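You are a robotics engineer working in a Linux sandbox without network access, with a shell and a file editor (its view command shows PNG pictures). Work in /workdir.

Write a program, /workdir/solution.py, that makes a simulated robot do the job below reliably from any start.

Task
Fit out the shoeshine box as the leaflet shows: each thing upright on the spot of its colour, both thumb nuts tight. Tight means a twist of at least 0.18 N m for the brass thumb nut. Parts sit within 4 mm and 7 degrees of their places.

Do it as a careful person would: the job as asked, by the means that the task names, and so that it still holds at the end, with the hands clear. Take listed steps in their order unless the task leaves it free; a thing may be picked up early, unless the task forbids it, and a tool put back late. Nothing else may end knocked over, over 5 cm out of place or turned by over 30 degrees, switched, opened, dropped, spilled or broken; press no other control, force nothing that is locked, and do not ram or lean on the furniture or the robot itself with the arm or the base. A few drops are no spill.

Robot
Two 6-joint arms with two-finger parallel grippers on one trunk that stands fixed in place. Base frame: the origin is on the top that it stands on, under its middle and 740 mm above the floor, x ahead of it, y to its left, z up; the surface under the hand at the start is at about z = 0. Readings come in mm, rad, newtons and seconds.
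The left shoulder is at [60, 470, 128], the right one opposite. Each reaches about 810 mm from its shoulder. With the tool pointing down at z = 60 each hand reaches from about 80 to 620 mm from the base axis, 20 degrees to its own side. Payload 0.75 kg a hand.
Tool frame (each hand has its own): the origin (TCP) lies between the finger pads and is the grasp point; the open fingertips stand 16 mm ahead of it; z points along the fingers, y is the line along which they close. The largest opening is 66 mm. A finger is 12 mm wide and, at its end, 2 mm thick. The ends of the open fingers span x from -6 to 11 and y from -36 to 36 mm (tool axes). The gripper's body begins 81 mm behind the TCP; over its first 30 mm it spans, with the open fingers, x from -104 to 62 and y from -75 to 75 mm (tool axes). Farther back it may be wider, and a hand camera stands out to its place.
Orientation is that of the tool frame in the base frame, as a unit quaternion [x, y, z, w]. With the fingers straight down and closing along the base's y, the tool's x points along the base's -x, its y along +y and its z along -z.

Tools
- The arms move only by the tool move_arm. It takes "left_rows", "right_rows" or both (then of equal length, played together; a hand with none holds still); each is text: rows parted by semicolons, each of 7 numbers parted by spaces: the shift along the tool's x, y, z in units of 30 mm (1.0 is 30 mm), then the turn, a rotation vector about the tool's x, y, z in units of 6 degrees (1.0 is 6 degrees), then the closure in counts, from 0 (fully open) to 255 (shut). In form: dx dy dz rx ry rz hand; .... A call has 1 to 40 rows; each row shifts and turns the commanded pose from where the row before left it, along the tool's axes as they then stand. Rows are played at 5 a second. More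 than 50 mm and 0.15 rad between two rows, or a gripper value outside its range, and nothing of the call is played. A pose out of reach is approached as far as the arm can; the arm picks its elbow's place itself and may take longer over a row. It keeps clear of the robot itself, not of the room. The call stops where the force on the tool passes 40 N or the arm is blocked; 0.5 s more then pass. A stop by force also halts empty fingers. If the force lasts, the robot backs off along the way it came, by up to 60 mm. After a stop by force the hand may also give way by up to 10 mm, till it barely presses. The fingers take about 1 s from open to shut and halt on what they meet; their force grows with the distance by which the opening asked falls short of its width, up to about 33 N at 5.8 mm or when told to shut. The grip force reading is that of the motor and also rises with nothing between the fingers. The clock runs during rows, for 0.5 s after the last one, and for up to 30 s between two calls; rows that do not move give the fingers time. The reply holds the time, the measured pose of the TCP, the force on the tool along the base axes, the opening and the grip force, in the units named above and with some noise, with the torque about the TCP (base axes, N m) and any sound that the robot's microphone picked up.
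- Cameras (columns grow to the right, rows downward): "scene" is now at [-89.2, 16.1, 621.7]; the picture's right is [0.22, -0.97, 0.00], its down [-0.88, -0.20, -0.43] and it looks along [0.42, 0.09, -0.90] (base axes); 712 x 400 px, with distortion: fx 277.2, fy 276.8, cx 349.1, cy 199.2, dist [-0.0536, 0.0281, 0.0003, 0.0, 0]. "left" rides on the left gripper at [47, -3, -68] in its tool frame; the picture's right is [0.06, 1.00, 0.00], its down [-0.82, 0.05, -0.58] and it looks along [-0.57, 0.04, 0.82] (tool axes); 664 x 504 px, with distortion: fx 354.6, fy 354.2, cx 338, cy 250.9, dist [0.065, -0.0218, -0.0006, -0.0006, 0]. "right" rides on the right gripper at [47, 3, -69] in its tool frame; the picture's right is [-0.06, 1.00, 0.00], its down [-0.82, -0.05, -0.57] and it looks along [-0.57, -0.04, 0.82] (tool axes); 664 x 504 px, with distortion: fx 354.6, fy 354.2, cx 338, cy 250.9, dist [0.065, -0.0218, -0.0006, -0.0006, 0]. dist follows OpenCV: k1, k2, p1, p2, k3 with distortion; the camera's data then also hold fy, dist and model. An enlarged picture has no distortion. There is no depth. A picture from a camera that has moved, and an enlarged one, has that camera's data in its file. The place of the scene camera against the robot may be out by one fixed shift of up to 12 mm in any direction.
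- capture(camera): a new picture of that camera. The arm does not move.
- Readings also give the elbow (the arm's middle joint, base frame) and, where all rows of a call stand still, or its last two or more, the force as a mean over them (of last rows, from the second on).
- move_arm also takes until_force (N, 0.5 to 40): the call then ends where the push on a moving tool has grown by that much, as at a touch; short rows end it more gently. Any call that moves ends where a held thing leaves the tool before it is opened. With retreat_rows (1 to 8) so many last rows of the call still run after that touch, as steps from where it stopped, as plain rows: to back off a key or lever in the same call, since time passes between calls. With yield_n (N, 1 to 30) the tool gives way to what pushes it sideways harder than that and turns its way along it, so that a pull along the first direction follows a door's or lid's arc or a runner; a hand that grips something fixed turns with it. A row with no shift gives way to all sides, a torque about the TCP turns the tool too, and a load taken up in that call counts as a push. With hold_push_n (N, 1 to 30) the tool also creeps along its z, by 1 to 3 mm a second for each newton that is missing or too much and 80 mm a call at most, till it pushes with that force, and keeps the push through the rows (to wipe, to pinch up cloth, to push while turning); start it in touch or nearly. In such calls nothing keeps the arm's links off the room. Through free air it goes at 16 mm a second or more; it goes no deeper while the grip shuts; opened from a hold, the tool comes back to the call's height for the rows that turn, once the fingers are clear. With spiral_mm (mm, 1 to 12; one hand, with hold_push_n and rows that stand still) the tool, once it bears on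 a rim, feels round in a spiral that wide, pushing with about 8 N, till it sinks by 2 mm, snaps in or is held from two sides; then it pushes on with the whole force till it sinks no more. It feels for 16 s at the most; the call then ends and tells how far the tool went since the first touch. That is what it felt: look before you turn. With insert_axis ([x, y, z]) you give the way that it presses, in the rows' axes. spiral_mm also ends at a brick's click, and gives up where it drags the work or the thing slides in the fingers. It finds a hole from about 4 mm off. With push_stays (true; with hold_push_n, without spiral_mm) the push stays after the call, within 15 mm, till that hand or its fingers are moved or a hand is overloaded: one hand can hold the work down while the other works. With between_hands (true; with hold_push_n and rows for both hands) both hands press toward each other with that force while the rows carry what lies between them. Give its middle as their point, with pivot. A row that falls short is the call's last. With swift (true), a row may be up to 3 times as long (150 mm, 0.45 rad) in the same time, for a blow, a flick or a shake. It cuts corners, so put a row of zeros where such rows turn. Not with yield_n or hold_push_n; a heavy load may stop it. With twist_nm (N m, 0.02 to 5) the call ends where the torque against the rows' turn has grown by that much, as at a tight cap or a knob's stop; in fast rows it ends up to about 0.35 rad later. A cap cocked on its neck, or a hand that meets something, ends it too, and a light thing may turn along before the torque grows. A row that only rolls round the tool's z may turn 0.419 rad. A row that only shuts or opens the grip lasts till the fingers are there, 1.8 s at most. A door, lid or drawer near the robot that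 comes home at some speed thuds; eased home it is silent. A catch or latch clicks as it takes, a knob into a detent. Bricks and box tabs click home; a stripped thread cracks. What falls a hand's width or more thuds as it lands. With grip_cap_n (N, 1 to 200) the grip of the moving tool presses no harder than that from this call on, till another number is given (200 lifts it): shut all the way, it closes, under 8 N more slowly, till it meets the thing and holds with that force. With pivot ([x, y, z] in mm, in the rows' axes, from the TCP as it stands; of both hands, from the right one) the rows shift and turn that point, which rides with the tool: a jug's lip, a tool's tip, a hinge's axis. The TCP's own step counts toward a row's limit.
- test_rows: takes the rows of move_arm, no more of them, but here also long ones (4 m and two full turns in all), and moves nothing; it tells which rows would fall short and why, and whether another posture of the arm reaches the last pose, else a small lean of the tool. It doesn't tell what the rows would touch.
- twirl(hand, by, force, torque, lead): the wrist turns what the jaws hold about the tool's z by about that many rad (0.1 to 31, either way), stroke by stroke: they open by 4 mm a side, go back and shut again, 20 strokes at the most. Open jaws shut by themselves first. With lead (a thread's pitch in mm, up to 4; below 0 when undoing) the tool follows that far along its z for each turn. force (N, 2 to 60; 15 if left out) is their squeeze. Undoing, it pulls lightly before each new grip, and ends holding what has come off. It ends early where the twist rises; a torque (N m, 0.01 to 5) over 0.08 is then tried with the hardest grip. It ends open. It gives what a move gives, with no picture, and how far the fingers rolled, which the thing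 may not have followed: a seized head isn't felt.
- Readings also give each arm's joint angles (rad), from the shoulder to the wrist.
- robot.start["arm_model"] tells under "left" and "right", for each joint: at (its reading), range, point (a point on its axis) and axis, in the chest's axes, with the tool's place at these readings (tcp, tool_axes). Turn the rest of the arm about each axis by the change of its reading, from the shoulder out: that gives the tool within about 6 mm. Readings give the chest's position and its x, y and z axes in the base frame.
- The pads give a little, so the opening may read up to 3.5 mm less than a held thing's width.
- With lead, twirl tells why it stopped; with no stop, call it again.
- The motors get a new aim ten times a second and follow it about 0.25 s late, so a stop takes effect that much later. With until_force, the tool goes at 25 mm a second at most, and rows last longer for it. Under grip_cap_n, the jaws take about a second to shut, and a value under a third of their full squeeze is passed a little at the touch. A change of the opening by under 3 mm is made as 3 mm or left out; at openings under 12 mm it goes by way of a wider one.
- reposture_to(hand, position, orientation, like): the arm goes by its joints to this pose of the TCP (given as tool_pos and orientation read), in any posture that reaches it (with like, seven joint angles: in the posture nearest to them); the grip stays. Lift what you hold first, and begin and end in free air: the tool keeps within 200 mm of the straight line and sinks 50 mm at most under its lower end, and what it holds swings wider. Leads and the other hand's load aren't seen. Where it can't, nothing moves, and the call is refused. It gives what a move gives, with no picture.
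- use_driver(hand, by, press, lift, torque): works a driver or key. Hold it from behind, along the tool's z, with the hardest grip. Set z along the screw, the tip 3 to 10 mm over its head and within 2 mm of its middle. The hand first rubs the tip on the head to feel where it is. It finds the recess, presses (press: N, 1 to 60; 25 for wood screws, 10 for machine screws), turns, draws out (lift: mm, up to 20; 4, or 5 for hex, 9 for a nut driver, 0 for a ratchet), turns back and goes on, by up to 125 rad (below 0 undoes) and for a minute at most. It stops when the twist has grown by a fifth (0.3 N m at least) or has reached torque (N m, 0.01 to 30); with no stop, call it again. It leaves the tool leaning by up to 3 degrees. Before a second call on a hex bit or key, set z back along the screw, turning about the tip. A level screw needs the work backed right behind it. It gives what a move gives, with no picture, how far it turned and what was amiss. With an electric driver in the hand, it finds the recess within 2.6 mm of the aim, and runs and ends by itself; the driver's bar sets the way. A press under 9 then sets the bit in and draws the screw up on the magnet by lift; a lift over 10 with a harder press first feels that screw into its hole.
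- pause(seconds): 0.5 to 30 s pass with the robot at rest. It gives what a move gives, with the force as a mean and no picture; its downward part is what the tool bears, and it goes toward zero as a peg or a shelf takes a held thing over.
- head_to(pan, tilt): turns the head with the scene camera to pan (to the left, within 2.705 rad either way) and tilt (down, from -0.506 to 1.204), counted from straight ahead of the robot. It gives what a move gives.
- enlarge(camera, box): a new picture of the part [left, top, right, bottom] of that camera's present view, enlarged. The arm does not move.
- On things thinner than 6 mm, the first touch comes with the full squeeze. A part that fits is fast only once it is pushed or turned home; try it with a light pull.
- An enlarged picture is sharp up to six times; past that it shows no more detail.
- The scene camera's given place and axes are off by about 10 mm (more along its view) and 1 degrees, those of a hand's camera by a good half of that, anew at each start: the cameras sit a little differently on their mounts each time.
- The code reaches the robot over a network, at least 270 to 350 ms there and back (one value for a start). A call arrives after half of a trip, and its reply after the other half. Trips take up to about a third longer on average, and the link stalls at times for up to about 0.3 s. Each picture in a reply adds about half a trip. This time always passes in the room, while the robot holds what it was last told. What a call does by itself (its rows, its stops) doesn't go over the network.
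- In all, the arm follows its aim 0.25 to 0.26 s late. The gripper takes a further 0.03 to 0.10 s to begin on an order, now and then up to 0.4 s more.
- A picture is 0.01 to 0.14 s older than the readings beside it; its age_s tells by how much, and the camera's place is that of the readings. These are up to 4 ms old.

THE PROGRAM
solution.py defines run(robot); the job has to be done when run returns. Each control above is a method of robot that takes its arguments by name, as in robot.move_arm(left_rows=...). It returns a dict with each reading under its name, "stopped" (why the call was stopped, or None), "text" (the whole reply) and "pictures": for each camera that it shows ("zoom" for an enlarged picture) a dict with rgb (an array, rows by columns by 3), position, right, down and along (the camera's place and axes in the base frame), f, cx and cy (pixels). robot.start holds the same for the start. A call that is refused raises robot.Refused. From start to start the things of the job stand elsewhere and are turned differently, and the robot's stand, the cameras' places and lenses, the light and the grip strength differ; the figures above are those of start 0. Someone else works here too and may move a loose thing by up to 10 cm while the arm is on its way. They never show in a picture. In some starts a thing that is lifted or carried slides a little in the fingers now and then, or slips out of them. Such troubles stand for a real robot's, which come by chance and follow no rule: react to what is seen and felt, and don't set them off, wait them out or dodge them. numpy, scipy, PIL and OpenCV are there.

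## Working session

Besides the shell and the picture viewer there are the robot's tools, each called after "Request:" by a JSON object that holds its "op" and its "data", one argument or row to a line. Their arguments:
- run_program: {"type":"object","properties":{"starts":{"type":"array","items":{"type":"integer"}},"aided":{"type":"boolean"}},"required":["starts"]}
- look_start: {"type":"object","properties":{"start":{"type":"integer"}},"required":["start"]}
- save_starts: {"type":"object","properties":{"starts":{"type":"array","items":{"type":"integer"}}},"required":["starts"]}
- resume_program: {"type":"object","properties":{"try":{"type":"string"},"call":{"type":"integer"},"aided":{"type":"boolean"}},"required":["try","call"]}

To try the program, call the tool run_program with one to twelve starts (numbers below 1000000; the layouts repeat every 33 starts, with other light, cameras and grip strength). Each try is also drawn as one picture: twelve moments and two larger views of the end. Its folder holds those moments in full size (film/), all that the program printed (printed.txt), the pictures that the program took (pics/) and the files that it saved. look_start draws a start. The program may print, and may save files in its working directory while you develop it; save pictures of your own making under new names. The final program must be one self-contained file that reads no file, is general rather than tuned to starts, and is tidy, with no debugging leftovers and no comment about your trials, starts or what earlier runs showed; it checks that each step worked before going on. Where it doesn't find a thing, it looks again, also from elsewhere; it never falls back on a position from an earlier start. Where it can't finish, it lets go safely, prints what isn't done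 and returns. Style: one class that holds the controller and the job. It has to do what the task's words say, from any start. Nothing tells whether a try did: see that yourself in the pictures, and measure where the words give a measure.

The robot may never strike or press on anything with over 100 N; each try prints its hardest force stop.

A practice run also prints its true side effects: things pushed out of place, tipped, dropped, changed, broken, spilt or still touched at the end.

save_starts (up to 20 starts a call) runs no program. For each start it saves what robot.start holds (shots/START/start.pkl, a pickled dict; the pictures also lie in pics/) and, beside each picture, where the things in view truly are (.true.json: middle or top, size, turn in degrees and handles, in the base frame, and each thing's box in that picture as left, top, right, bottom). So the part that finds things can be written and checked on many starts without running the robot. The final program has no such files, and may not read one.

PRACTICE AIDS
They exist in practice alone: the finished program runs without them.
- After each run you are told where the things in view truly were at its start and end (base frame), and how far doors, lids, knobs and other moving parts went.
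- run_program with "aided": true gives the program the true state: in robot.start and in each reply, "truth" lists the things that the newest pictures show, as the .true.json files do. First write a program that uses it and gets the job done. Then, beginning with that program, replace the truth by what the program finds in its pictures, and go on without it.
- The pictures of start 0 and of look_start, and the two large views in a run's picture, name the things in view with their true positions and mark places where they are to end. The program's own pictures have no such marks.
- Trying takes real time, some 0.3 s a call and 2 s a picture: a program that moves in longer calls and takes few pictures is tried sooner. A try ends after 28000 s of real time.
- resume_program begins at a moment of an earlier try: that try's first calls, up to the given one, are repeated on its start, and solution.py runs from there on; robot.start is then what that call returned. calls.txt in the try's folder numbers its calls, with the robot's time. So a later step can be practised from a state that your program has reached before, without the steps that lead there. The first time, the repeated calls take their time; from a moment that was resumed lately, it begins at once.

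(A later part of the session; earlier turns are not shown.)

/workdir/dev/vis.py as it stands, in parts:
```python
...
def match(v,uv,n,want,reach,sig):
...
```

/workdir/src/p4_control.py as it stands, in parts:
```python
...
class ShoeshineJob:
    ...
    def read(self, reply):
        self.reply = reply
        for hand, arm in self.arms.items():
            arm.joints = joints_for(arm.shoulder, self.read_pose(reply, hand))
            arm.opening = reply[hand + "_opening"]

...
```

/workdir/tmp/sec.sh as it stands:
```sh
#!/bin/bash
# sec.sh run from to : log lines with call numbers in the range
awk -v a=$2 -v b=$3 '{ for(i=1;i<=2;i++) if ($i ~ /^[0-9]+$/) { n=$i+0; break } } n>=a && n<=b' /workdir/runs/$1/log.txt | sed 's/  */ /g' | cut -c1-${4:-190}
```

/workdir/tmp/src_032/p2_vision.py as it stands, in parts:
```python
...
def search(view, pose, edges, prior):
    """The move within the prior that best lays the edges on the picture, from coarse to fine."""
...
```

```bash
cd /workdir; cat > dev/shufstat.py <<'E'
import sys,glob,re
for run in sorted(glob.glob('runs/%s_*'%sys.argv[1])):
    for sec in open(run+'/log.txt').read().split('== ')[1:]:
        m=re.match(r'(\d+) t\d+ PLAN (long divider|short divider \d|bar|footrest|nut \d) (\w+) cost (\S+) direct (True)',sec)
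        if not m or m[2][:3]=='nut' and len(sys.argv)<3: continue
        out=''; last=None
        for l in sec.split('RECOVER')[0].split('\n'):
            if a:=re.search(r'shuffle \S+/(\S+) f \[\S+ \S+ (\S+)\]',l): out+=' %s(%.0f)'%(a[1],float(a[2]))
            elif a:=re.search(r'align .*/(\S+)\((\S+)\)',l): out+=' |(%s)'%a[2] if last is not None else ''
            elif a:=re.search(r'in hand \[\S+ \S+ (\S+) \| \S+ (\S+)',l):
                if last is not None and abs(float(a[2])-last)>0.7: out+=' T%+.0f'%(float(a[2])-last)
                last=float(a[2])
        print(run[9:],m[2],m[3][0],out,'TROUBLE' if 'TROUBLE' in sec else '')
E
python dev/shufstat.py 037 | sort -k2,3 -s | grep -E "\|.*\||TROU"; tmp/sec.sh 037_start12 178 192 200 | grep -v "sees box"
```

```text
start19 bar l  |(1) 4.5(-0) T+2 T-2 |(0) 4.0(1) |(2) 1.2(-0) 4.6(2) 
start22 bar r  |(2) 3.6(2) |(1) -4.6(2) T-1 -1.3(7) 
start12 footrest l  |(0) 5.5(-0) |(1) 1.2(-0) 0.6(0) 
start14 footrest l  |(1) 6.8(-2) |(2) -0.0(0) 5.1(1) 
start20 footrest r  |(1) 3.7(0) |(2) -4.0(2) -1.4(0) 
start30 footrest r  |(1) 4.1(-1) |(2) -1.5(1) -0.6(-0) 
start12 long divider l  |(0) 8.9(0) |(0) 0.3(0) 7.4(3) 
start14 long divider l  |(-2) 3.9(-0) |(2) 2.8(-1) T-1 7.6(2) 
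start16 long divider l  T-1 |(0) 8.1(-1) |(2) 4.7(1) |(1) 4.7(0) |(-0) 6.8(-2) |(1) -4.1(-1) 2.7(3) 
start18 long divider l  |(1) 8.0(1) |(-0) 6.4(-1) |(0) 6.4(1) |(1) 4.3(-0) T-1 |(-1) 6.3(-0) |(-1) TROUBLE
start18 long divider r  |(0) 3.8(0) |(1) 0.1(2) 3.0(4) 
start22 long divider l  |(0) 3.2(1) |(2) 7.2(-0) |(-0) 7.1(1) T-1 |(0) 5.3(0) |(2) 0.9(2) T-1 7.7(4) 
start25 long divider l  |(1) 4.6(1) |(0) 3.2(-2) 11.5(4) 
start30 long divider l  |(-1) 4.8(-1) |(1) -1.8(-1) 7.5(2) 
start1 short divider 1 r  |(0) 5.9(0) |(1) 2.2(1) 7.5(5) T-1 |(1) 3.6(2) 5.8(2) T-4 |(1) T+1 -0.4(0) T-1 -0.8(-1) 0.8(0) 5.2(3) 
start1 short divider 2 l  |(1) 3.2(2) 5.4(-1) |(1) 2.1(0) 3.8(2) |(2) 4.6(0) |(1) 1.4(-0) 2.1(1) T+1 |(2) -3.4(-2) -3.2(0) T+4 -6.3(-0) T+1 0.8(2) 
start12 short divider 1 r  |(1) 5.0(0) |(0) 7.7(2) |(1) -1.7(2) 3.0(5) TROUBLE
start14 short divider 2 r  |(1) 2.6(2) T-1 2.1(0) T+1 |(1) 3.5(1) 7.5(6) |(2) -1.2(1) TROUBLE
start14 short divider 1 l  |(0) 7.0(0) |(1) -3.4(-0) -1.5(-1) -0.1(0) 1.8(2) 
start16 short divider 1 l  |(0) 3.0(-1) T-3 2.3(0) 7.0(0) |(1) 0.1(1) 0.1(-0) 0.4(-0) 5.5(4) 
start18 short divider 2 l  |(1) 5.5(-0) |(2) 2.4(1) 2.4(0) 2.5(1) 4.4(2) 
start20 short divider 1 l  |(2) 3.9(1) |(1) 0.1(1) 2.4(-0) 3.1(2) 7.5(3) 
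start22 short divider 1 r  |(1) 3.4(2) 4.4(2) |(1) T+2 5.7(1) T-2 |(2) 3.3(1) 4.7(2) |(1) -0.2(0) 0.5(1) 1.7(1) 5.1(3) 
start23 short divider 2 r  |(2) T+1 4.1(2) 7.6(8) T-1 |(1) 5.3(2) |(1) 4.1(1) |(3) -0.7(1) 4.6(7) T-5 |(0) 3.9(1) |(3) TROUBLE
 178 scene sees short divider 1: True 1.00 n40 s0.8 OFF 5.7 -0.4 -1.2 yaw 0.5
 182 align 5.1/11.6(1) 0.9/4.5(3) 0.4/3.7(1) 0.7/2.5(1)
 183 right sees short divider 1: True 0.95 n158 s0.5 OFF 5.8 -0.2 -1.2 yaw 0.6
 in hand [-34.0 0.1 25.6 | -0.2 -9.1 0.0] opening 4.0
 184 scene sees short divider 1: True 0.93 n40 s1.3 OFF 5.8 -0.2 -0.0 yaw 0.6
 186 shuffle 1.6/-1.7 f [-0.2, -0.6, 2.0]
 187 right sees short divider 1: True 0.99 n115 s0.3 OFF 5.8 -0.0 0.0 yaw 0.4
 in hand [-34.0 0.1 25.4 | -0.2 -9.2 -0.0] opening 4.0
 188 scene sees short divider 1: True 1.00 n30 s0.9 OFF 5.7 -0.0 0.0 yaw 0.4
 190 shuffle 1.9/3.0 f [1.6, 0.9, 5.2]
 191 right sees short divider 1: True 0.70 n107 s4.1 [-2.1 0.3 -2.0 | -0.0 3.7 0.4] // 0.99 n115 s2.2 [-5.6 -0.1 -2.9 | -0.4 8.7 -0.1] OFF 4.6 -0.3 0.8 yaw 0.5
TROUBLE 191 the short divider 1 has turned in the fingers
RECOVER 191
SET ASIDE 191
```

```bash
cd /workdir; tmp/sec.sh 037_start20 786 860 220 | grep -v "sees box"; tmp/sec.sh 037_start14 190 215 200 | grep -v "sees box"
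```

```text
 786 opening 44.0 -> 45.0 force 0.1
 790 right sees nut 1: True 0.85 n58 s1.0 // 0.85 n58 s0.4 [0.1 0.1 0.1 | -0.0 -0.0 0.0] // 0.92 n59 s0.4 [0.1 -0.3 0.8 | -0.7 -1.5 0.0] OFF -4.6 -0.5 0.6
DONE nut 1 [0.0 0.3 0.7 | 0.1 -0.0 105.0]
== 791 t1865 PLAN footrest left cost 2.7 direct False grasp [-7.0 0.0 19.7 | -0.0 -167.4 -0.0]
 794 left sees footrest: True 0.85 n234 s0.3 // 0.85 n234 s0.3 [0.2 -0.2 0.1 | -0.0 0.0 0.1] OFF -4.7 -0.8 -0.2 yaw -0.3
 796 left sees footrest: True 0.85 n277 s0.9 // 0.85 n277 s0.9 [-0.2 -0.0 0.3 | -0.0 0.0 -0.0] OFF -4.8 -0.5 0.0 yaw -0.3
 797 align 1.1/0.7(3)
 801 lower True 1.1/26.3(3) 0.3/14.3(2) 0.8/5.0(3) 0.4/2.0(3) 1.3/-0.2(2) f [0.1, -0.2, 1.6]
 802 opening 0.0 -> 43.2 force 33.0
 804 left sees footrest: True 0.93 n431 s6.0 [1.6 4.0 1.0 | 0.3 -5.1 0.7] // 0.93 n431 s4.5 [1.6 4.1 1.0 | 0.4 -5.1 0.6] // 0.93 n431 s3.1 [1.6 4.1 1.0 | 0.4 -5.1 0.7] OFF -5.1 0.2 -0.4 yaw 0.4
 in hand [-16.8 -3.4 5.3 | -0.4 18.2 -0.8] opening 43.2
 806 left sees footrest: True 0.20 n426 s2.9 [0.7 -0.2 1.0 | -0.1 -3.0 0.0] // 0.90 n391 s6.3 [4.1 0.3 4.7 | 0.6 -28.0 1.0] // 0.46 n431 s2.6 [4.8 0.5 5.8 | 0.8 -28.2 1.2] OFF -5.0 -0.4 -0.4 yaw -0.3
TROUBLE 806 the footrest has turned in the fingers
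RECOVER 806
SET ASIDE 806
PRESENT 808
 810 scene sees left fingers: None 
 810 scene sees footrest: True 0.99 n156 s1.1 OFF -5.2 0.2 0.8 yaw -0.4
 811 left sees footrest: True 0.93 n391 s2.0 [-0.4 0.1 -0.1 | -0.0 -0.1 0.2] OFF -5.7 0.3 -0.1 yaw -0.1
 813 left sees footrest: True 0.23 n387 s3.1 [-1.2 0.2 0.3 | 0.0 2.8 -0.1] // 0.30 n389 s2.9 [-2.6 1.1 -3.0 | -0.1 8.6 0.3] // 0.99 n390 s3.3 [-6.8 -0.4 -4.7 | -2.1 32.4 0.6] OFF -5.2 -0.1 0.0 yaw 0.5
PRESENT 813
 815 scene sees left fingers: None 
 815 scene sees footrest: True 0.99 n297 s0.5 OFF -5.4 0.2 0.4 yaw -0.2
 816 left sees footrest: True 0.87 n389 s2.0 [-0.4 0.1 -0.3 | 0.1 -0.0 0.2] OFF -5.6 0.5 0.4 yaw -0.0
 818 left sees footrest: True 0.34 n436 s3.0 [-0.4 0.2 -1.1 | -0.0 2.8 0.0] // 0.89 n479 s2.4 [-0.3 0.3 -1.6 | 0.3 7.6 1.1] // 0.90 n479 s0.9 [-0.3 0.3 -1.6 | 0.4 7.6 1.1] OFF -5.2 -0.2 0.4 yaw 0.1
 in hand [-18.8 -2.8 5.4 | 1.1 5.6 -3.0] opening 42.5
 824 align 7.7/3.6(13) 6.0/0.7(11) 5.1/-0.3(11) 4.0/-0.9(10) 3.7/-1.2(8) 3.3/-1.5(8)
 826 lower True 3.3/6.5(8) 2.5/2.3(7) 2.6/1.8(10) f [6.9, -1.7, 10.0]
 827 left sees footrest: True 0.21 n478 s2.1 [-0.5 -0.2 -0.8 | 0.0 2.2 -0.0] // 0.92 n496 s8.5 [3.2 -1.5 -1.1 | 1.7 8.8 -4.6] // 0.92 n502 s3.1 [3.2 -1.4 -1.1 | 2.0 8.8 -4.7] OFF -5.0 -1.0 0.4 yaw -0.2
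PRESENT 827
 830 scene sees left fingers: None 
 830 scene sees footrest: True 0.98 n222 s7.6 [2.5 0.3 7.8 | 0.4 -24.8 3.2] // 0.99 n222 s3.0 [2.6 0.6 8.1 | 0.3 -25.3 3.9] OFF -4.6 0.4 -0.2 yaw 0.0
 831 left sees footrest: True 0.90 n393 s2.4 [0.1 0.9 0.2 | 0.1 -0.1 0.5] OFF -5.3 0.6 0.3 yaw 0.5
 833 left sees footrest: True 0.95 n399 s0.4 OFF -4.9 0.2 0.6 yaw -0.3
 in hand [-25.1 -2.6 6.2 | -0.8 22.4 -2.7] opening 42.1
 835 align 2.1/-1.6(1) 1.1/-1.9(1)
 837 lower True 1.1/6.1(1) 1.8/3.4(2) 1.9/1.5(2) f [1.6, -1.1, 2.3]
 838 left sees footrest: True 0.95 n398 s0.3 OFF -4.7 -0.4 0.9 yaw 0.1
 in hand [-25.1 -2.6 6.2 | -0.7 22.3 -2.7] opening 42.1
 839 align 0.5/-0.1(1)
 839 lower True 0.5/1.6(1) f [1.2, 0.2, 1.3]
 840 opening 51.0 -> 51.8 force 0.0
== 843 t2015 PLAN footrest right cost 1.3 direct True grasp [-7.0 0.0 19.7 | -0.0 -167.4 -0.0]
 845 right sees footrest: True 0.95 n232 s2.9 [0.9 1.9 0.9 | 0.0 -0.1 -0.2] OFF -4.8 -0.9 0.1 yaw 0.5
 847 right sees footrest: True 0.96 n286 s0.9 OFF -4.6 -0.8 0.2 yaw 0.5
 849 align 2.2/-1.8(2) 0.5/-0.3(3)
 853 lower True 0.5/25.3(3) 1.0/14.0(3) 0.9/3.2(0) 1.1/1.4(1) 1.5/-0.6(1) f [-2.7, -5.6, 0.6]
 854 opening 0.0 -> 43.6 force 32.9
 856 right sees footrest: True 0.99 n428 s3.2 [0.9 2.3 -0.1 | -0.0 -0.2 -0.3] OFF -4.5 -1.1 0.7 yaw 0.4
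 in hand [-16.0 -3.1 4.7 | -0.1 13.1 0.3] opening 43.6
 858 right sees footrest: True 0.97 n419 s0.6 OFF -4.1 -0.9 -0.1 yaw 0.1
 in hand [-16.1 -3.1 4.8 | -0.1 13.2 0.2] opening 43.2
 859 scene sees footrest: True 0.87 n259 s1.6 [0.1 -0.1 -0.2 | 0.2 -0.0 -0.0] // 0.84 n259 s0.8 [0.1 -0.1 -0.1 | 0.4 -0.1 -0.1] // 0.83 n261 s0.4 [0.1 -0.2 -0.1 | 0.5 -0.2 -0.2] OFF -4.2 -0.9 -0.2 yaw 0.0
 193 align 4.4/9.4(2) 0.8/3.6(2) 0.7/3.7(1) 0.9/2.4(2)
 194 right sees short divider 2: True 0.93 n190 s1.2 OFF -3.5 2.0 -0.8 yaw -0.0
 in hand [-34.8 0.2 24.9 | -0.1 -10.2 0.1] opening 3.9
 195 scene sees short divider 2: True 0.86 n38 s1.3 // 0.92 n38 s0.5 [0.0 -0.3 0.1 | -0.2 0.1 -0.0] // 0.93 n47 s2.6 [6.2 -0.6 1.8 | -3.4 -12.8 1.1] OFF -2.2 3.6 1.4 yaw 1.4
 197 shuffle 1.8/-1.2 f [0.9, 0.3, 1.4]
 198 right sees short divider 2: True 0.76 n88 s4.3 [-0.6 -1.5 -6.0 | 0.6 1.8 -0.5] // 0.74 n128 s3.2 [-1.6 -1.1 -1.1 | 1.0 7.2 -0.5] // 0.88 n190 s2.4 [-6.0 0.6 -1.1 | 3.3 12.3 -1.0] OFF -2.9 1.8 -0.
TROUBLE 198 the short divider 2 has turned in the fingers
RECOVER 198
SET ASIDE 198
PRESENT 200
 202 scene sees right fingers: None 
 202 scene sees short divider 2: True 0.97 n94 s1.5 OFF -2.2 2.1 0.3 yaw 0.9
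 203 right sees short divider 2: True 0.97 n185 s3.0 [-0.3 0.6 0.2 | 0.7 0.2 -0.3] OFF -3.1 2.2 -0.1 yaw 0.5
 205 right sees short divider 2: True 0.88 n190 s0.8 // 0.85 n191 s0.7 [0.9 -0.0 -1.1 | 0.1 -0.8 -0.0] // 0.86 n190 s0.4 [1.4 -0.1 -1.5 | 0.2 -1.1 0.0] OFF -3.5 2.9 0.3 yaw -0.1
 in hand [-34.4 0.1 24.0 | -0.0 -10.8 0.1] opening 3.9
 206 scene sees short divider 2: True 0.80 n33 s1.6 [-0.1 -0.1 0.1 | -0.0 0.0 0.0] // 0.90 n33 s0.8 [0.2 -0.1 1.5 | 0.0 -1.6 0.2] // 0.95 n34 s0.4 [1.0 -0.1 1.6 | -0.1 -2.9 0.4] OFF -3.8 2.8 1.8 yaw 0
 210 align 1.9/-0.3(2) 1.5/-0.6(0) 1.3/-1.6(1) 0.6/-1.5(1)
 211 right sees short divider 2: True 0.88 n190 s1.8 [-0.1 0.1 -2.2 | 0.1 1.4 -0.1] // 0.84 n156 s0.9 [-0.3 0.1 -2.7 | 0.1 2.1 -0.2] // 0.87 n152 s1.4 [-4.8 0.6 3.2 | -0.2 4.5 -0.6] OFF -3.9 2.5 -0.2 
 in hand [-34.5 0.3 24.8 | -0.1 -10.6 0.1] opening 3.9
 212 scene sees short divider 2: True 0.88 n40 s1.4 // 0.98 n40 s0.5 [0.3 -0.3 0.4 | -0.2 -0.2 0.0] OFF -3.7 2.2 0.1 yaw 0.2
 213 shuffle 0.5/0.9 f [0.4, -0.4, 1.1]
 214 right sees short divider 2: True 0.83 n188 s1.3 // 0.91 n187 s0.8 [0.6 0.3 -1.6 | 0.3 -0.0 0.0] OFF -2.8 2.6 -1.3 yaw 0.1
 in hand [-35.2 0.3 26.1 | -0.3 -10.4 0.1] opening 3.9
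 215 scene sees short divider 2: True 0.97 n36 s2.2 [-0.3 -0.1 0.7 | -0.2 0.2 0.0] OFF -3.1 2.6 -0.8 yaw 0.2
```

```bash
cd /workdir; tmp/sec.sh 037_start12 417 430 200 | grep -v "sees box"; echo; tmp/sec.sh 037_start16 443 456 200 | grep -v "sees box"; for r in runs/037_*; do sed -n '/PLAN/,$p' $r/log.txt | grep -E "seeks|NOT FOUND|False|None" | grep -v PLAN | grep -v fingers | sed "s|^|${r:9} |; s/  */ /g" | cut -c1-170; done
```

```text
== 417 t989 PLAN green jar right cost 0.7 direct True grasp [2.5 2.5 56.8 | -68.9 166.3 0.0]
 420 right sees green jar: True 0.84 n58 s2.8 [-1.1 1.5 0.8 | -0.1 0.1 0.0] // 0.84 n58 s2.6 [-1.1 1.5 0.8 | -0.1 0.1 0.1] OFF 4.6 -0.2 -0.1
 422 right sees green jar: False 0.07 n74 s0.4 // 0.15 n73 s2.1 [6.2 -8.8 -0.0 | 0.0 0.0 -0.0] OFF -48.4 46.8 -0.1
TROUBLE 422 the green jar is not where it was
RECOVER 422
 423 opening 63.1 -> 63.0 force 0.0
 425 opening 66.0 -> 66.1 force 0.1
 427 scene seeks green jar: 0.99@260,-380
 428 scene sees green jar: True 0.95 n68 s1.8 [0.6 -2.8 -0.2 | -0.1 -0.1 -0.0] OFF 5.7 -1.8 -0.2
== 429 t1015 PLAN green jar right cost 0.8 direct True grasp [0.8 0.2 58.0 | -22.2 168.9 1.9]

== 444 t1028 PLAN red jar right cost 1.7 direct True grasp [0.0 10.1 55.8 | 113.0 -113.0 25.9]
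 446 right sees red jar: True 1.00 n40 s4.4 [-0.8 1.8 1.2 | -0.1 0.0 0.0] OFF 3.6 2.3 -0.1
 448 right sees red jar: False 0.00 n50 s0.0 // 0.00 n50 s0.0 [0.0 -0.0 -0.0 | 0.0 0.0 0.0] OFF 54.6 -38.7 -0.1
TROUBLE 448 the red jar is not where it was
RECOVER 448
 449 opening 63.0 -> 63.0 force 0.1
 451 opening 66.0 -> 65.9 force 0.0
 453 scene seeks red jar: 0.91@80,-256
 454 scene sees red jar: True 0.88 n84 s2.4 [1.2 -7.4 -0.2 | -0.1 -0.1 0.0] OFF 4.1 0.6 -0.2
== 455 t1050 PLAN red jar right cost 1.8 direct True grasp [-4.4 -1.2 59.0 | -19.7 149.7 5.1]
start1 151 scene sees short divider 1: None OFF 5.4 -4.7 0.1 yaw -0.6
start1 181 scene sees short divider 1: None OFF 5.3 -4.7 -0.5 yaw -0.2
start1 185 scene sees short divider 1: None OFF 5.0 -5.5 -0.6 yaw -0.4
start1 189 scene sees short divider 1: None OFF 5.1 -5.0 -0.6 yaw -0.4
start1 192 scene sees short divider 1: None OFF 5.0 -5.2 -0.5 yaw -0.6
start1 198 scene sees short divider 1: None OFF 5.4 -4.9 -0.9 yaw -0.4
start1 202 scene sees short divider 1: None OFF 5.9 -5.4 -0.0 yaw -0.1
start1 206 scene sees short divider 1: None OFF 5.4 -5.1 -1.2 yaw -0.0
start1 209 scene sees short divider 1: None OFF 5.5 -5.7 -0.9 yaw -0.9
start1 214 scene sees short divider 1: None OFF 5.4 -5.1 -0.8 yaw -0.2
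start1 218 scene sees short divider 1: None OFF 5.3 -5.1 -0.9 yaw -0.5
start1 222 scene sees short divider 1: None OFF 5.4 -5.8 -0.3 yaw -0.8
start1 225 scene sees short divider 1: None OFF 5.1 -5.5 -1.3 yaw -0.7
start1 231 scene sees short divider 1: None OFF 6.2 -5.1 0.6 yaw -0.4
start1 235 scene sees short divider 1: None OFF 5.3 -5.4 -0.2 yaw -0.4
start1 239 scene sees short divider 1: None OFF 5.1 -6.1 -0.7 yaw -0.4
start1 242 scene sees short divider 1: None OFF 5.0 -5.4 -0.3 yaw -0.5
start12 111 scene sees short divider 1: None OFF 4.7 0.3 -0.3 yaw 0.7
start12 116 scene sees short divider 1: None OFF 5.3 -0.0 0.7 yaw 0.8
start12 120 scene sees short divider 1: None OFF 4.5 -0.2 0.2 yaw -0.1
start12 124 scene sees short divider 1: None OFF 4.9 -0.1 -0.2 yaw 0.8
start12 127 scene sees short divider 1: None OFF 5.4 0.4 0.6 yaw -0.1
start12 199 scene sees short divider 1: None OFF 5.0 0.4 1.2 yaw 0.5
start12 203 scene sees short divider 1: None OFF 4.6 0.7 0.6 yaw 0.5
start12 207 scene sees short divider 1: None OFF 4.7 -0.2 1.1 yaw 0.5
start12 211 scene sees short divider 1: None OFF 4.1 0.2 1.2 yaw 0.5
start12 214 scene sees short divider 1: None OFF 5.0 0.2 1.2 yaw 0.5
start12 253 scene sees short divider 2: None OFF 5.9 0.2 -1.2 yaw 0.1
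start12 256 scene sees short divider 2: None OFF 5.8 -0.1 -0.7 yaw -0.5
start12 283 scene sees short divider 1: None OFF 5.1 -0.1 1.9 yaw -0.2
start12 286 scene sees short divider 1: None OFF 4.1 0.4 0.9 yaw -0.3
start12 290 scene sees short divider 1: None OFF 4.8 0.6 0.8 yaw -0.1
start12 294 scene sees short divider 1: None OFF 4.4 -0.0 0.8 yaw 0.1
start12 297 scene sees short divider 1: None OFF 4.4 0.3 1.7 yaw 0.2
start12 422 right sees green jar: False 0.07 n74 s0.4 // 0.15 n73 s2.1 [6.2 -8.8 -0.0 | 0.0 0.0 -0.0] OFF -48.4 46.8 -0.1
start12 427 scene seeks green jar: 0.99@260,-380
start14 115 scene sees short divider 2: None OFF -3.6 2.2 -0.0 yaw 0.8
start14 130 scene sees short divider 2: None OFF -3.2 2.1 0.1 yaw 0.6
start14 264 scene sees short divider 2: None OFF -3.8 2.8 0.5 yaw -0.0
start14 294 scene sees short divider 1: None OFF -3.9 1.7 0.1 yaw 0.1
start14 301 scene sees short divider 1: None OFF -4.2 2.3 -0.4 yaw 0.1
start14 308 scene sees short divider 1: None OFF -4.4 2.0 -0.2 yaw -0.0
start14 312 scene sees short divider 1: None OFF -4.3 2.3 -0.1 yaw 0.8
start14 316 scene sees short divider 1: None OFF -4.0 2.3 -0.2 yaw -0.0
start14 319 scene sees short divider 1: None OFF -4.4 2.1 -0.0 yaw 0.1
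start14 345 scene sees short divider 2: None OFF -3.5 2.5 -0.1 yaw 0.7
start14 352 scene sees short divider 2: None OFF -2.2 2.2 -0.9 yaw 0.3
start14 359 scene sees short divider 2: None OFF -2.3 2.3 -0.3 yaw 0.4
start14 843 right sees nut 1: False 0.29 n59 s1.7 [-0.5 0.3 -0.3 | 0.0 0.4 -0.0] // 0.28 n74 s2.2 [2.4 -0.1 -3.0 | 1.0 -9.0 0.0] // 0.38 n88 s4.2 [13.1 -1.5 6.0 | -2.6 -4
start14 847 scene sees nut 1: False 0.34 n26 s3.9 [6.1 -0.1 1.2 | 0.4 10.7 0.1] // 0.35 n40 s1.8 [5.5 0.4 -7.7 | 0.8 10.8 0.1] OFF -5.6 -4.4 0.7
start14 849 scene sees nut 1: None OFF -2.9 4.0 0.0
start14 851 right sees nut 1: False 0.18 n76 s2.6 [6.5 -0.2 -7.2 | 0.2 -7.4 0.0] // 0.25 n79 s2.9 [6.7 0.1 -2.4 | -0.3 -23.7 -0.1] // 0.29 n93 s3.2 [10.0 0.0 6.8 | -0.9 -
start14 853 scene sees nut 1: False 0.27 n38 s2.6 [5.3 0.3 -7.6 | 1.0 6.6 0.0] // 0.24 n35 s1.8 [4.5 -1.0 -8.8 | -1.6 10.0 -0.3] // 0.57 n19 s2.0 [14.6 -0.3 -0.9 | -0.6 -
start14 855 scene sees nut 1: False 0.28 n25 s3.2 [7.9 0.3 -5.4 | 0.9 -29.4 -0.0] // 0.61 n11 s3.8 [8.5 0.2 2.2 | 1.1 -53.8 -0.0] OFF -2.8 3.8 0.3
start14 858 right sees nut 1: False 0.37 n72 s2.8 [7.6 0.2 -3.4 | -0.4 -26.5 -0.0] // 0.40 n78 s2.4 [4.2 0.1 -6.1 | 1.4 -23.1 0.1] // 0.30 n76 s2.0 [5.0 -0.5 -4.4 | -2.3 
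start14 860 scene sees nut 1: None OFF -5.0 -4.0 1.4
start14 862 scene sees nut 1: False 0.31 n38 s2.9 [3.2 -1.1 -9.1 | -3.7 12.0 -0.0] // 0.34 n36 s1.8 [3.5 -0.7 -8.8 | -3.4 6.1 -0.1] OFF -2.5 3.2 1.8
start14 873 scene seeks nut 1: 0.39@152,-84
start16 181 scene sees short divider 1: None OFF 1.1 3.0 0.4 yaw 0.5
start16 448 right sees red jar: False 0.00 n50 s0.0 // 0.00 n50 s0.0 [0.0 -0.0 -0.0 | 0.0 0.0 0.0] OFF 54.6 -38.7 -0.1
start16 453 scene seeks red jar: 0.91@80,-256
start18 217 scene sees short divider 1: None OFF -4.5 -0.8 0.4 yaw 0.1
start18 224 scene sees short divider 1: None OFF -4.8 -1.3 0.7 yaw -0.4
start18 228 scene sees short divider 1: None OFF -4.9 -0.8 -0.1 yaw 0.3
start18 232 scene sees short divider 1: None OFF -4.3 -0.5 -0.4 yaw 0.3
start18 235 scene sees short divider 1: None OFF -4.4 -0.7 0.3 yaw 0.0
start18 262 scene sees short divider 1: None OFF -4.8 -0.9 -0.0 yaw -0.6
start18 278 scene sees short divider 1: None OFF -4.6 -0.9 -1.5 yaw -0.1
start18 322 scene sees short divider 2: None OFF -4.4 -1.4 -0.1 yaw -0.0
start18 330 scene sees short divider 2: None OFF -5.3 -0.1 -0.1 yaw 0.0
start18 333 scene sees short divider 2: None OFF -5.3 -1.1 -0.2 yaw 0.0
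start19 99 scene sees short divider 1: None OFF -2.3 -2.3 0.1 yaw -0.3
start19 103 scene sees short divider 1: None OFF -2.3 -2.7 0.0 yaw -0.2
start19 107 scene sees short divider 1: None OFF -2.7 -2.0 -0.1 yaw 0.0
start19 111 scene sees short divider 1: None OFF -3.1 -2.1 0.4 yaw -0.0
start19 114 scene sees short divider 1: None OFF -2.7 -2.2 0.5 yaw 0.1
start20 152 scene sees short divider 2: None OFF -5.2 1.2 0.3 yaw -0.2
start20 180 scene sees short divider 2: None OFF -4.2 1.1 -0.3 yaw -0.4
start20 185 scene sees short divider 2: None OFF -4.4 0.5 -0.2 yaw 0.1
start20 189 scene sees short divider 2: None OFF -4.1 0.9 -0.3 yaw 0.2
start20 193 scene sees short divider 2: None OFF -3.8 -0.0 -0.3 yaw 0.0
start20 196 scene sees short divider 2: None OFF -3.2 0.2 -0.4 yaw 0.0
start20 231 scene sees short divider 1: None OFF -4.6 -0.1 0.1 yaw 0.0
start20 235 scene sees short divider 1: None OFF -4.5 0.3 0.8 yaw 0.0
start20 246 scene sees short divider 1: None OFF -4.3 0.6 0.8 yaw 0.1
start20 250 scene sees short divider 1: None OFF -5.3 0.4 0.7 yaw -0.0
start20 254 scene sees short divider 1: None OFF -5.0 0.5 0.1 yaw -0.0
start20 257 scene sees short divider 1: None OFF -4.3 0.2 0.9 yaw 0.0
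start22 150 scene sees short divider 1: None OFF -0.3 2.1 -0.2 yaw 0.5
start22 158 scene sees short divider 1: None OFF -0.4 2.5 0.1 yaw 0.2
start22 161 scene sees short divider 1: None OFF -0.5 2.5 -0.2 yaw 0.4
start22 165 scene sees short divider 1: None OFF 0.0 2.5 0.3 yaw 0.9
start22 169 scene sees short divider 1: None OFF 0.2 2.5 0.1 yaw 0.6
start22 172 scene sees short divider 1: None OFF -0.3 2.2 -0.6 yaw 0.7
start22 177 scene sees short divider 1: None OFF 0.4 2.0 -0.1 yaw 0.4
start22 181 scene sees short divider 1: None OFF -0.3 2.1 0.1 yaw 0.3
start22 185 scene sees short divider 1: None OFF -0.5 2.2 -0.4 yaw 0.3
start22 188 scene sees short divider 1: None OFF -0.4 2.5 0.4 yaw 0.6
start22 218 scene sees short divider 1: None OFF 1.5 2.3 -1.2 yaw 0.5
start22 221 scene sees short divider 1: None OFF 1.7 2.4 -0.3 yaw 0.2
start22 229 scene sees short divider 1: None OFF 1.1 2.6 -0.9 yaw 0.3
start22 260 scene sees short divider 1: None OFF 0.3 2.4 -1.1 yaw 0.4
start22 274 scene sees short divider 1: None OFF 0.6 2.6 -0.7 yaw 0.1
start22 277 scene sees short divider 1: None OFF 0.9 2.5 -0.7 yaw 0.2
start22 317 scene sees short divider 2: None OFF -1.0 2.0 -0.4 yaw 0.9
start22 320 scene sees short divider 2: None OFF -1.3 1.5 0.4 yaw 0.9
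start23 120 scene sees short divider 2: None OFF -2.1 2.9 -0.2 yaw 0.4
start23 142 scene sees short divider 2: None OFF -2.0 2.9 -0.0 yaw 0.2
start23 146 scene sees short divider 2: None OFF -1.8 2.5 0.1 yaw 0.2
start23 149 scene sees short divider 2: None OFF -1.8 3.5 -0.4 yaw 0.1
start23 176 scene sees short divider 2: None OFF -1.2 2.9 0.4 yaw 0.4
start23 181 scene sees short divider 2: None OFF -0.4 3.5 0.4 yaw -0.1
start23 185 scene sees short divider 2: None OFF -0.4 3.1 -0.6 yaw -0.2
start23 189 scene sees short divider 2: None OFF -0.3 3.6 1.1 yaw -0.1
start23 192 scene sees short divider 2: None OFF -0.6 2.4 -0.3 yaw -0.1
start23 196 scene sees short divider 2: None OFF -0.1 3.4 0.4 yaw 0.0
start23 200 scene sees short divider 2: None OFF -0.1 3.1 -0.3 yaw 0.2
start23 203 scene sees short divider 2: None OFF -0.5 2.4 -1.2 yaw 0.1
start23 207 scene sees short divider 2: None OFF 0.1 2.7 -1.1 yaw -0.1
start23 211 scene sees short divider 2: None OFF -0.3 2.5 -0.8 yaw 0.2
start23 214 scene sees short divider 2: None OFF 0.5 2.8 -0.4 yaw 0.1
start23 220 scene sees short divider 2: None OFF -0.1 2.8 -0.9 yaw -0.0
start23 224 scene sees short divider 2: None OFF 0.3 2.5 -1.6 yaw 0.2
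start23 228 scene sees short divider 2: None OFF -0.3 2.4 -1.3 yaw -0.3
start23 231 scene sees short divider 2: None OFF 0.5 2.6 -1.1 yaw 0.4
start23 235 scene sees short divider 2: None OFF 0.8 3.3 -1.2 yaw 0.7
start23 239 scene sees short divider 2: None OFF 0.1 3.2 -1.1 yaw 0.1
start23 242 scene sees short divider 2: None OFF 0.3 3.1 -1.8 yaw 0.1
start23 254 scene sees short divider 2: None OFF -1.9 2.8 1.0 yaw 0.5
start23 258 scene sees short divider 2: None OFF -1.8 2.7 0.2 yaw 0.0
start23 262 scene sees short divider 2: None OFF -1.6 3.0 0.5 yaw 0.2
start23 266 scene sees short divider 2: None OFF -1.6 2.8 -0.0 yaw -0.1
start23 269 scene sees short divider 2: None OFF -1.6 2.9 0.1 yaw 0.1
start23 300 scene sees short divider 1: None OFF -1.7 3.0 -0.2 yaw 0.8
start23 304 scene sees short divider 1: None OFF -2.7 3.4 -0.1 yaw 0.1
start23 308 scene sees short divider 1: None OFF -1.9 3.4 -0.4 yaw 0.1
start23 311 scene sees short divider 1: None OFF -1.8 3.2 -0.8 yaw -0.1
start23 353 scene sees short divider 2: None OFF -1.5 3.3 0.1 yaw 0.3
start23 356 scene sees short divider 2: None OFF -1.3 2.6 -0.1 yaw 0.2
start23 560 right sees green jar: False 0.77 n79 s5.5 [0.0 0.7 -2.3 | 0.3 0.3 -0.8] OFF -0.6 2.4 2.4
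start25 112 scene sees short divider 2: None OFF 7.4 -0.2 0.1 yaw 0.2
start25 118 scene sees short divider 2: None OFF 6.8 -0.8 -0.1 yaw -0.3
start25 122 scene sees short divider 2: None OFF 7.3 -0.8 -0.4 yaw -0.1
start25 126 scene sees short divider 2: None OFF 7.2 -1.1 0.1 yaw -0.2
start25 129 scene sees short divider 2: None OFF 7.5 -1.0 0.4 yaw 0.0
start25 162 scene sees short divider 1: None OFF 5.4 -1.1 -0.4 yaw 0.0
start25 166 scene sees short divider 1: None OFF 5.9 -1.2 -0.1 yaw -0.1
start25 170 scene sees short divider 1: None OFF 5.9 -2.0 -0.6 yaw -0.2
start25 173 scene sees short divider 1: None OFF 6.7 -1.7 -0.8 yaw -0.1
start31 97 scene sees short divider 1: None OFF -3.0 1.9 0.5 yaw -0.0
start31 101 scene sees short divider 1: None OFF -2.8 1.7 1.2 yaw 0.1
start31 105 scene sees short divider 1: None OFF -2.3 1.6 0.3 yaw -0.0
start31 109 scene sees short divider 1: None OFF -3.0 1.7 0.4 yaw -0.0
start31 112 scene sees short divider 1: None OFF -3.1 1.7 0.6 yaw -0.0
start31 125 move_arm None left hand out of reach, approached as far as the arm can: row 9 (row 9: the arm would meet the robot's body; short by 4.0 mm and 0.0 rad)
start31 136 move_arm None left hand out of reach, approached as far as the arm can: row 9 (row 9: the arm would meet the robot's body; short by 6.0 mm and 0.0 rad)
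start31 147 move_arm None left hand out of reach, approached as far as the arm can: row 9 (row 9: the arm would meet the robot's body; short by 7.0 mm and 0.0 rad)
start31 158 move_arm None left hand out of reach, approached as far as the arm can: row 9 (row 9: the arm would meet the robot's body; short by 8.0 mm and 0.0 rad)
start31 169 move_arm None left hand out of reach, approached as far as the arm can: row 9 (row 9: the arm would meet the robot's body; short by 8.0 mm and 0.0 rad)
start31 180 move_arm None left hand out of reach, approached as far as the arm can: row 9 (row 9: the arm would meet the robot's body; short by 7.0 mm and 0.0 rad)
start31 191 move_arm None left hand out of reach, approached as far as the arm can: row 9 (row 9: the arm would meet the robot's body; short by 8.0 mm and 0.0 rad)
start31 202 move_arm None left hand out of reach, approached as far as the arm can: row 9 (row 9: the arm would meet the robot's body; short by 7.0 mm and 0.0 rad)
start31 213 move_arm None left hand out of reach, approached as far as the arm can: row 9 (row 9: the arm would meet the robot's body; short by 6.0 mm and 0.0 rad)
start31 224 move_arm None left hand out of reach, approached as far as the arm can: row 9 (row 9: the arm would meet the robot's body; short by 7.0 mm and 0.0 rad)
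```

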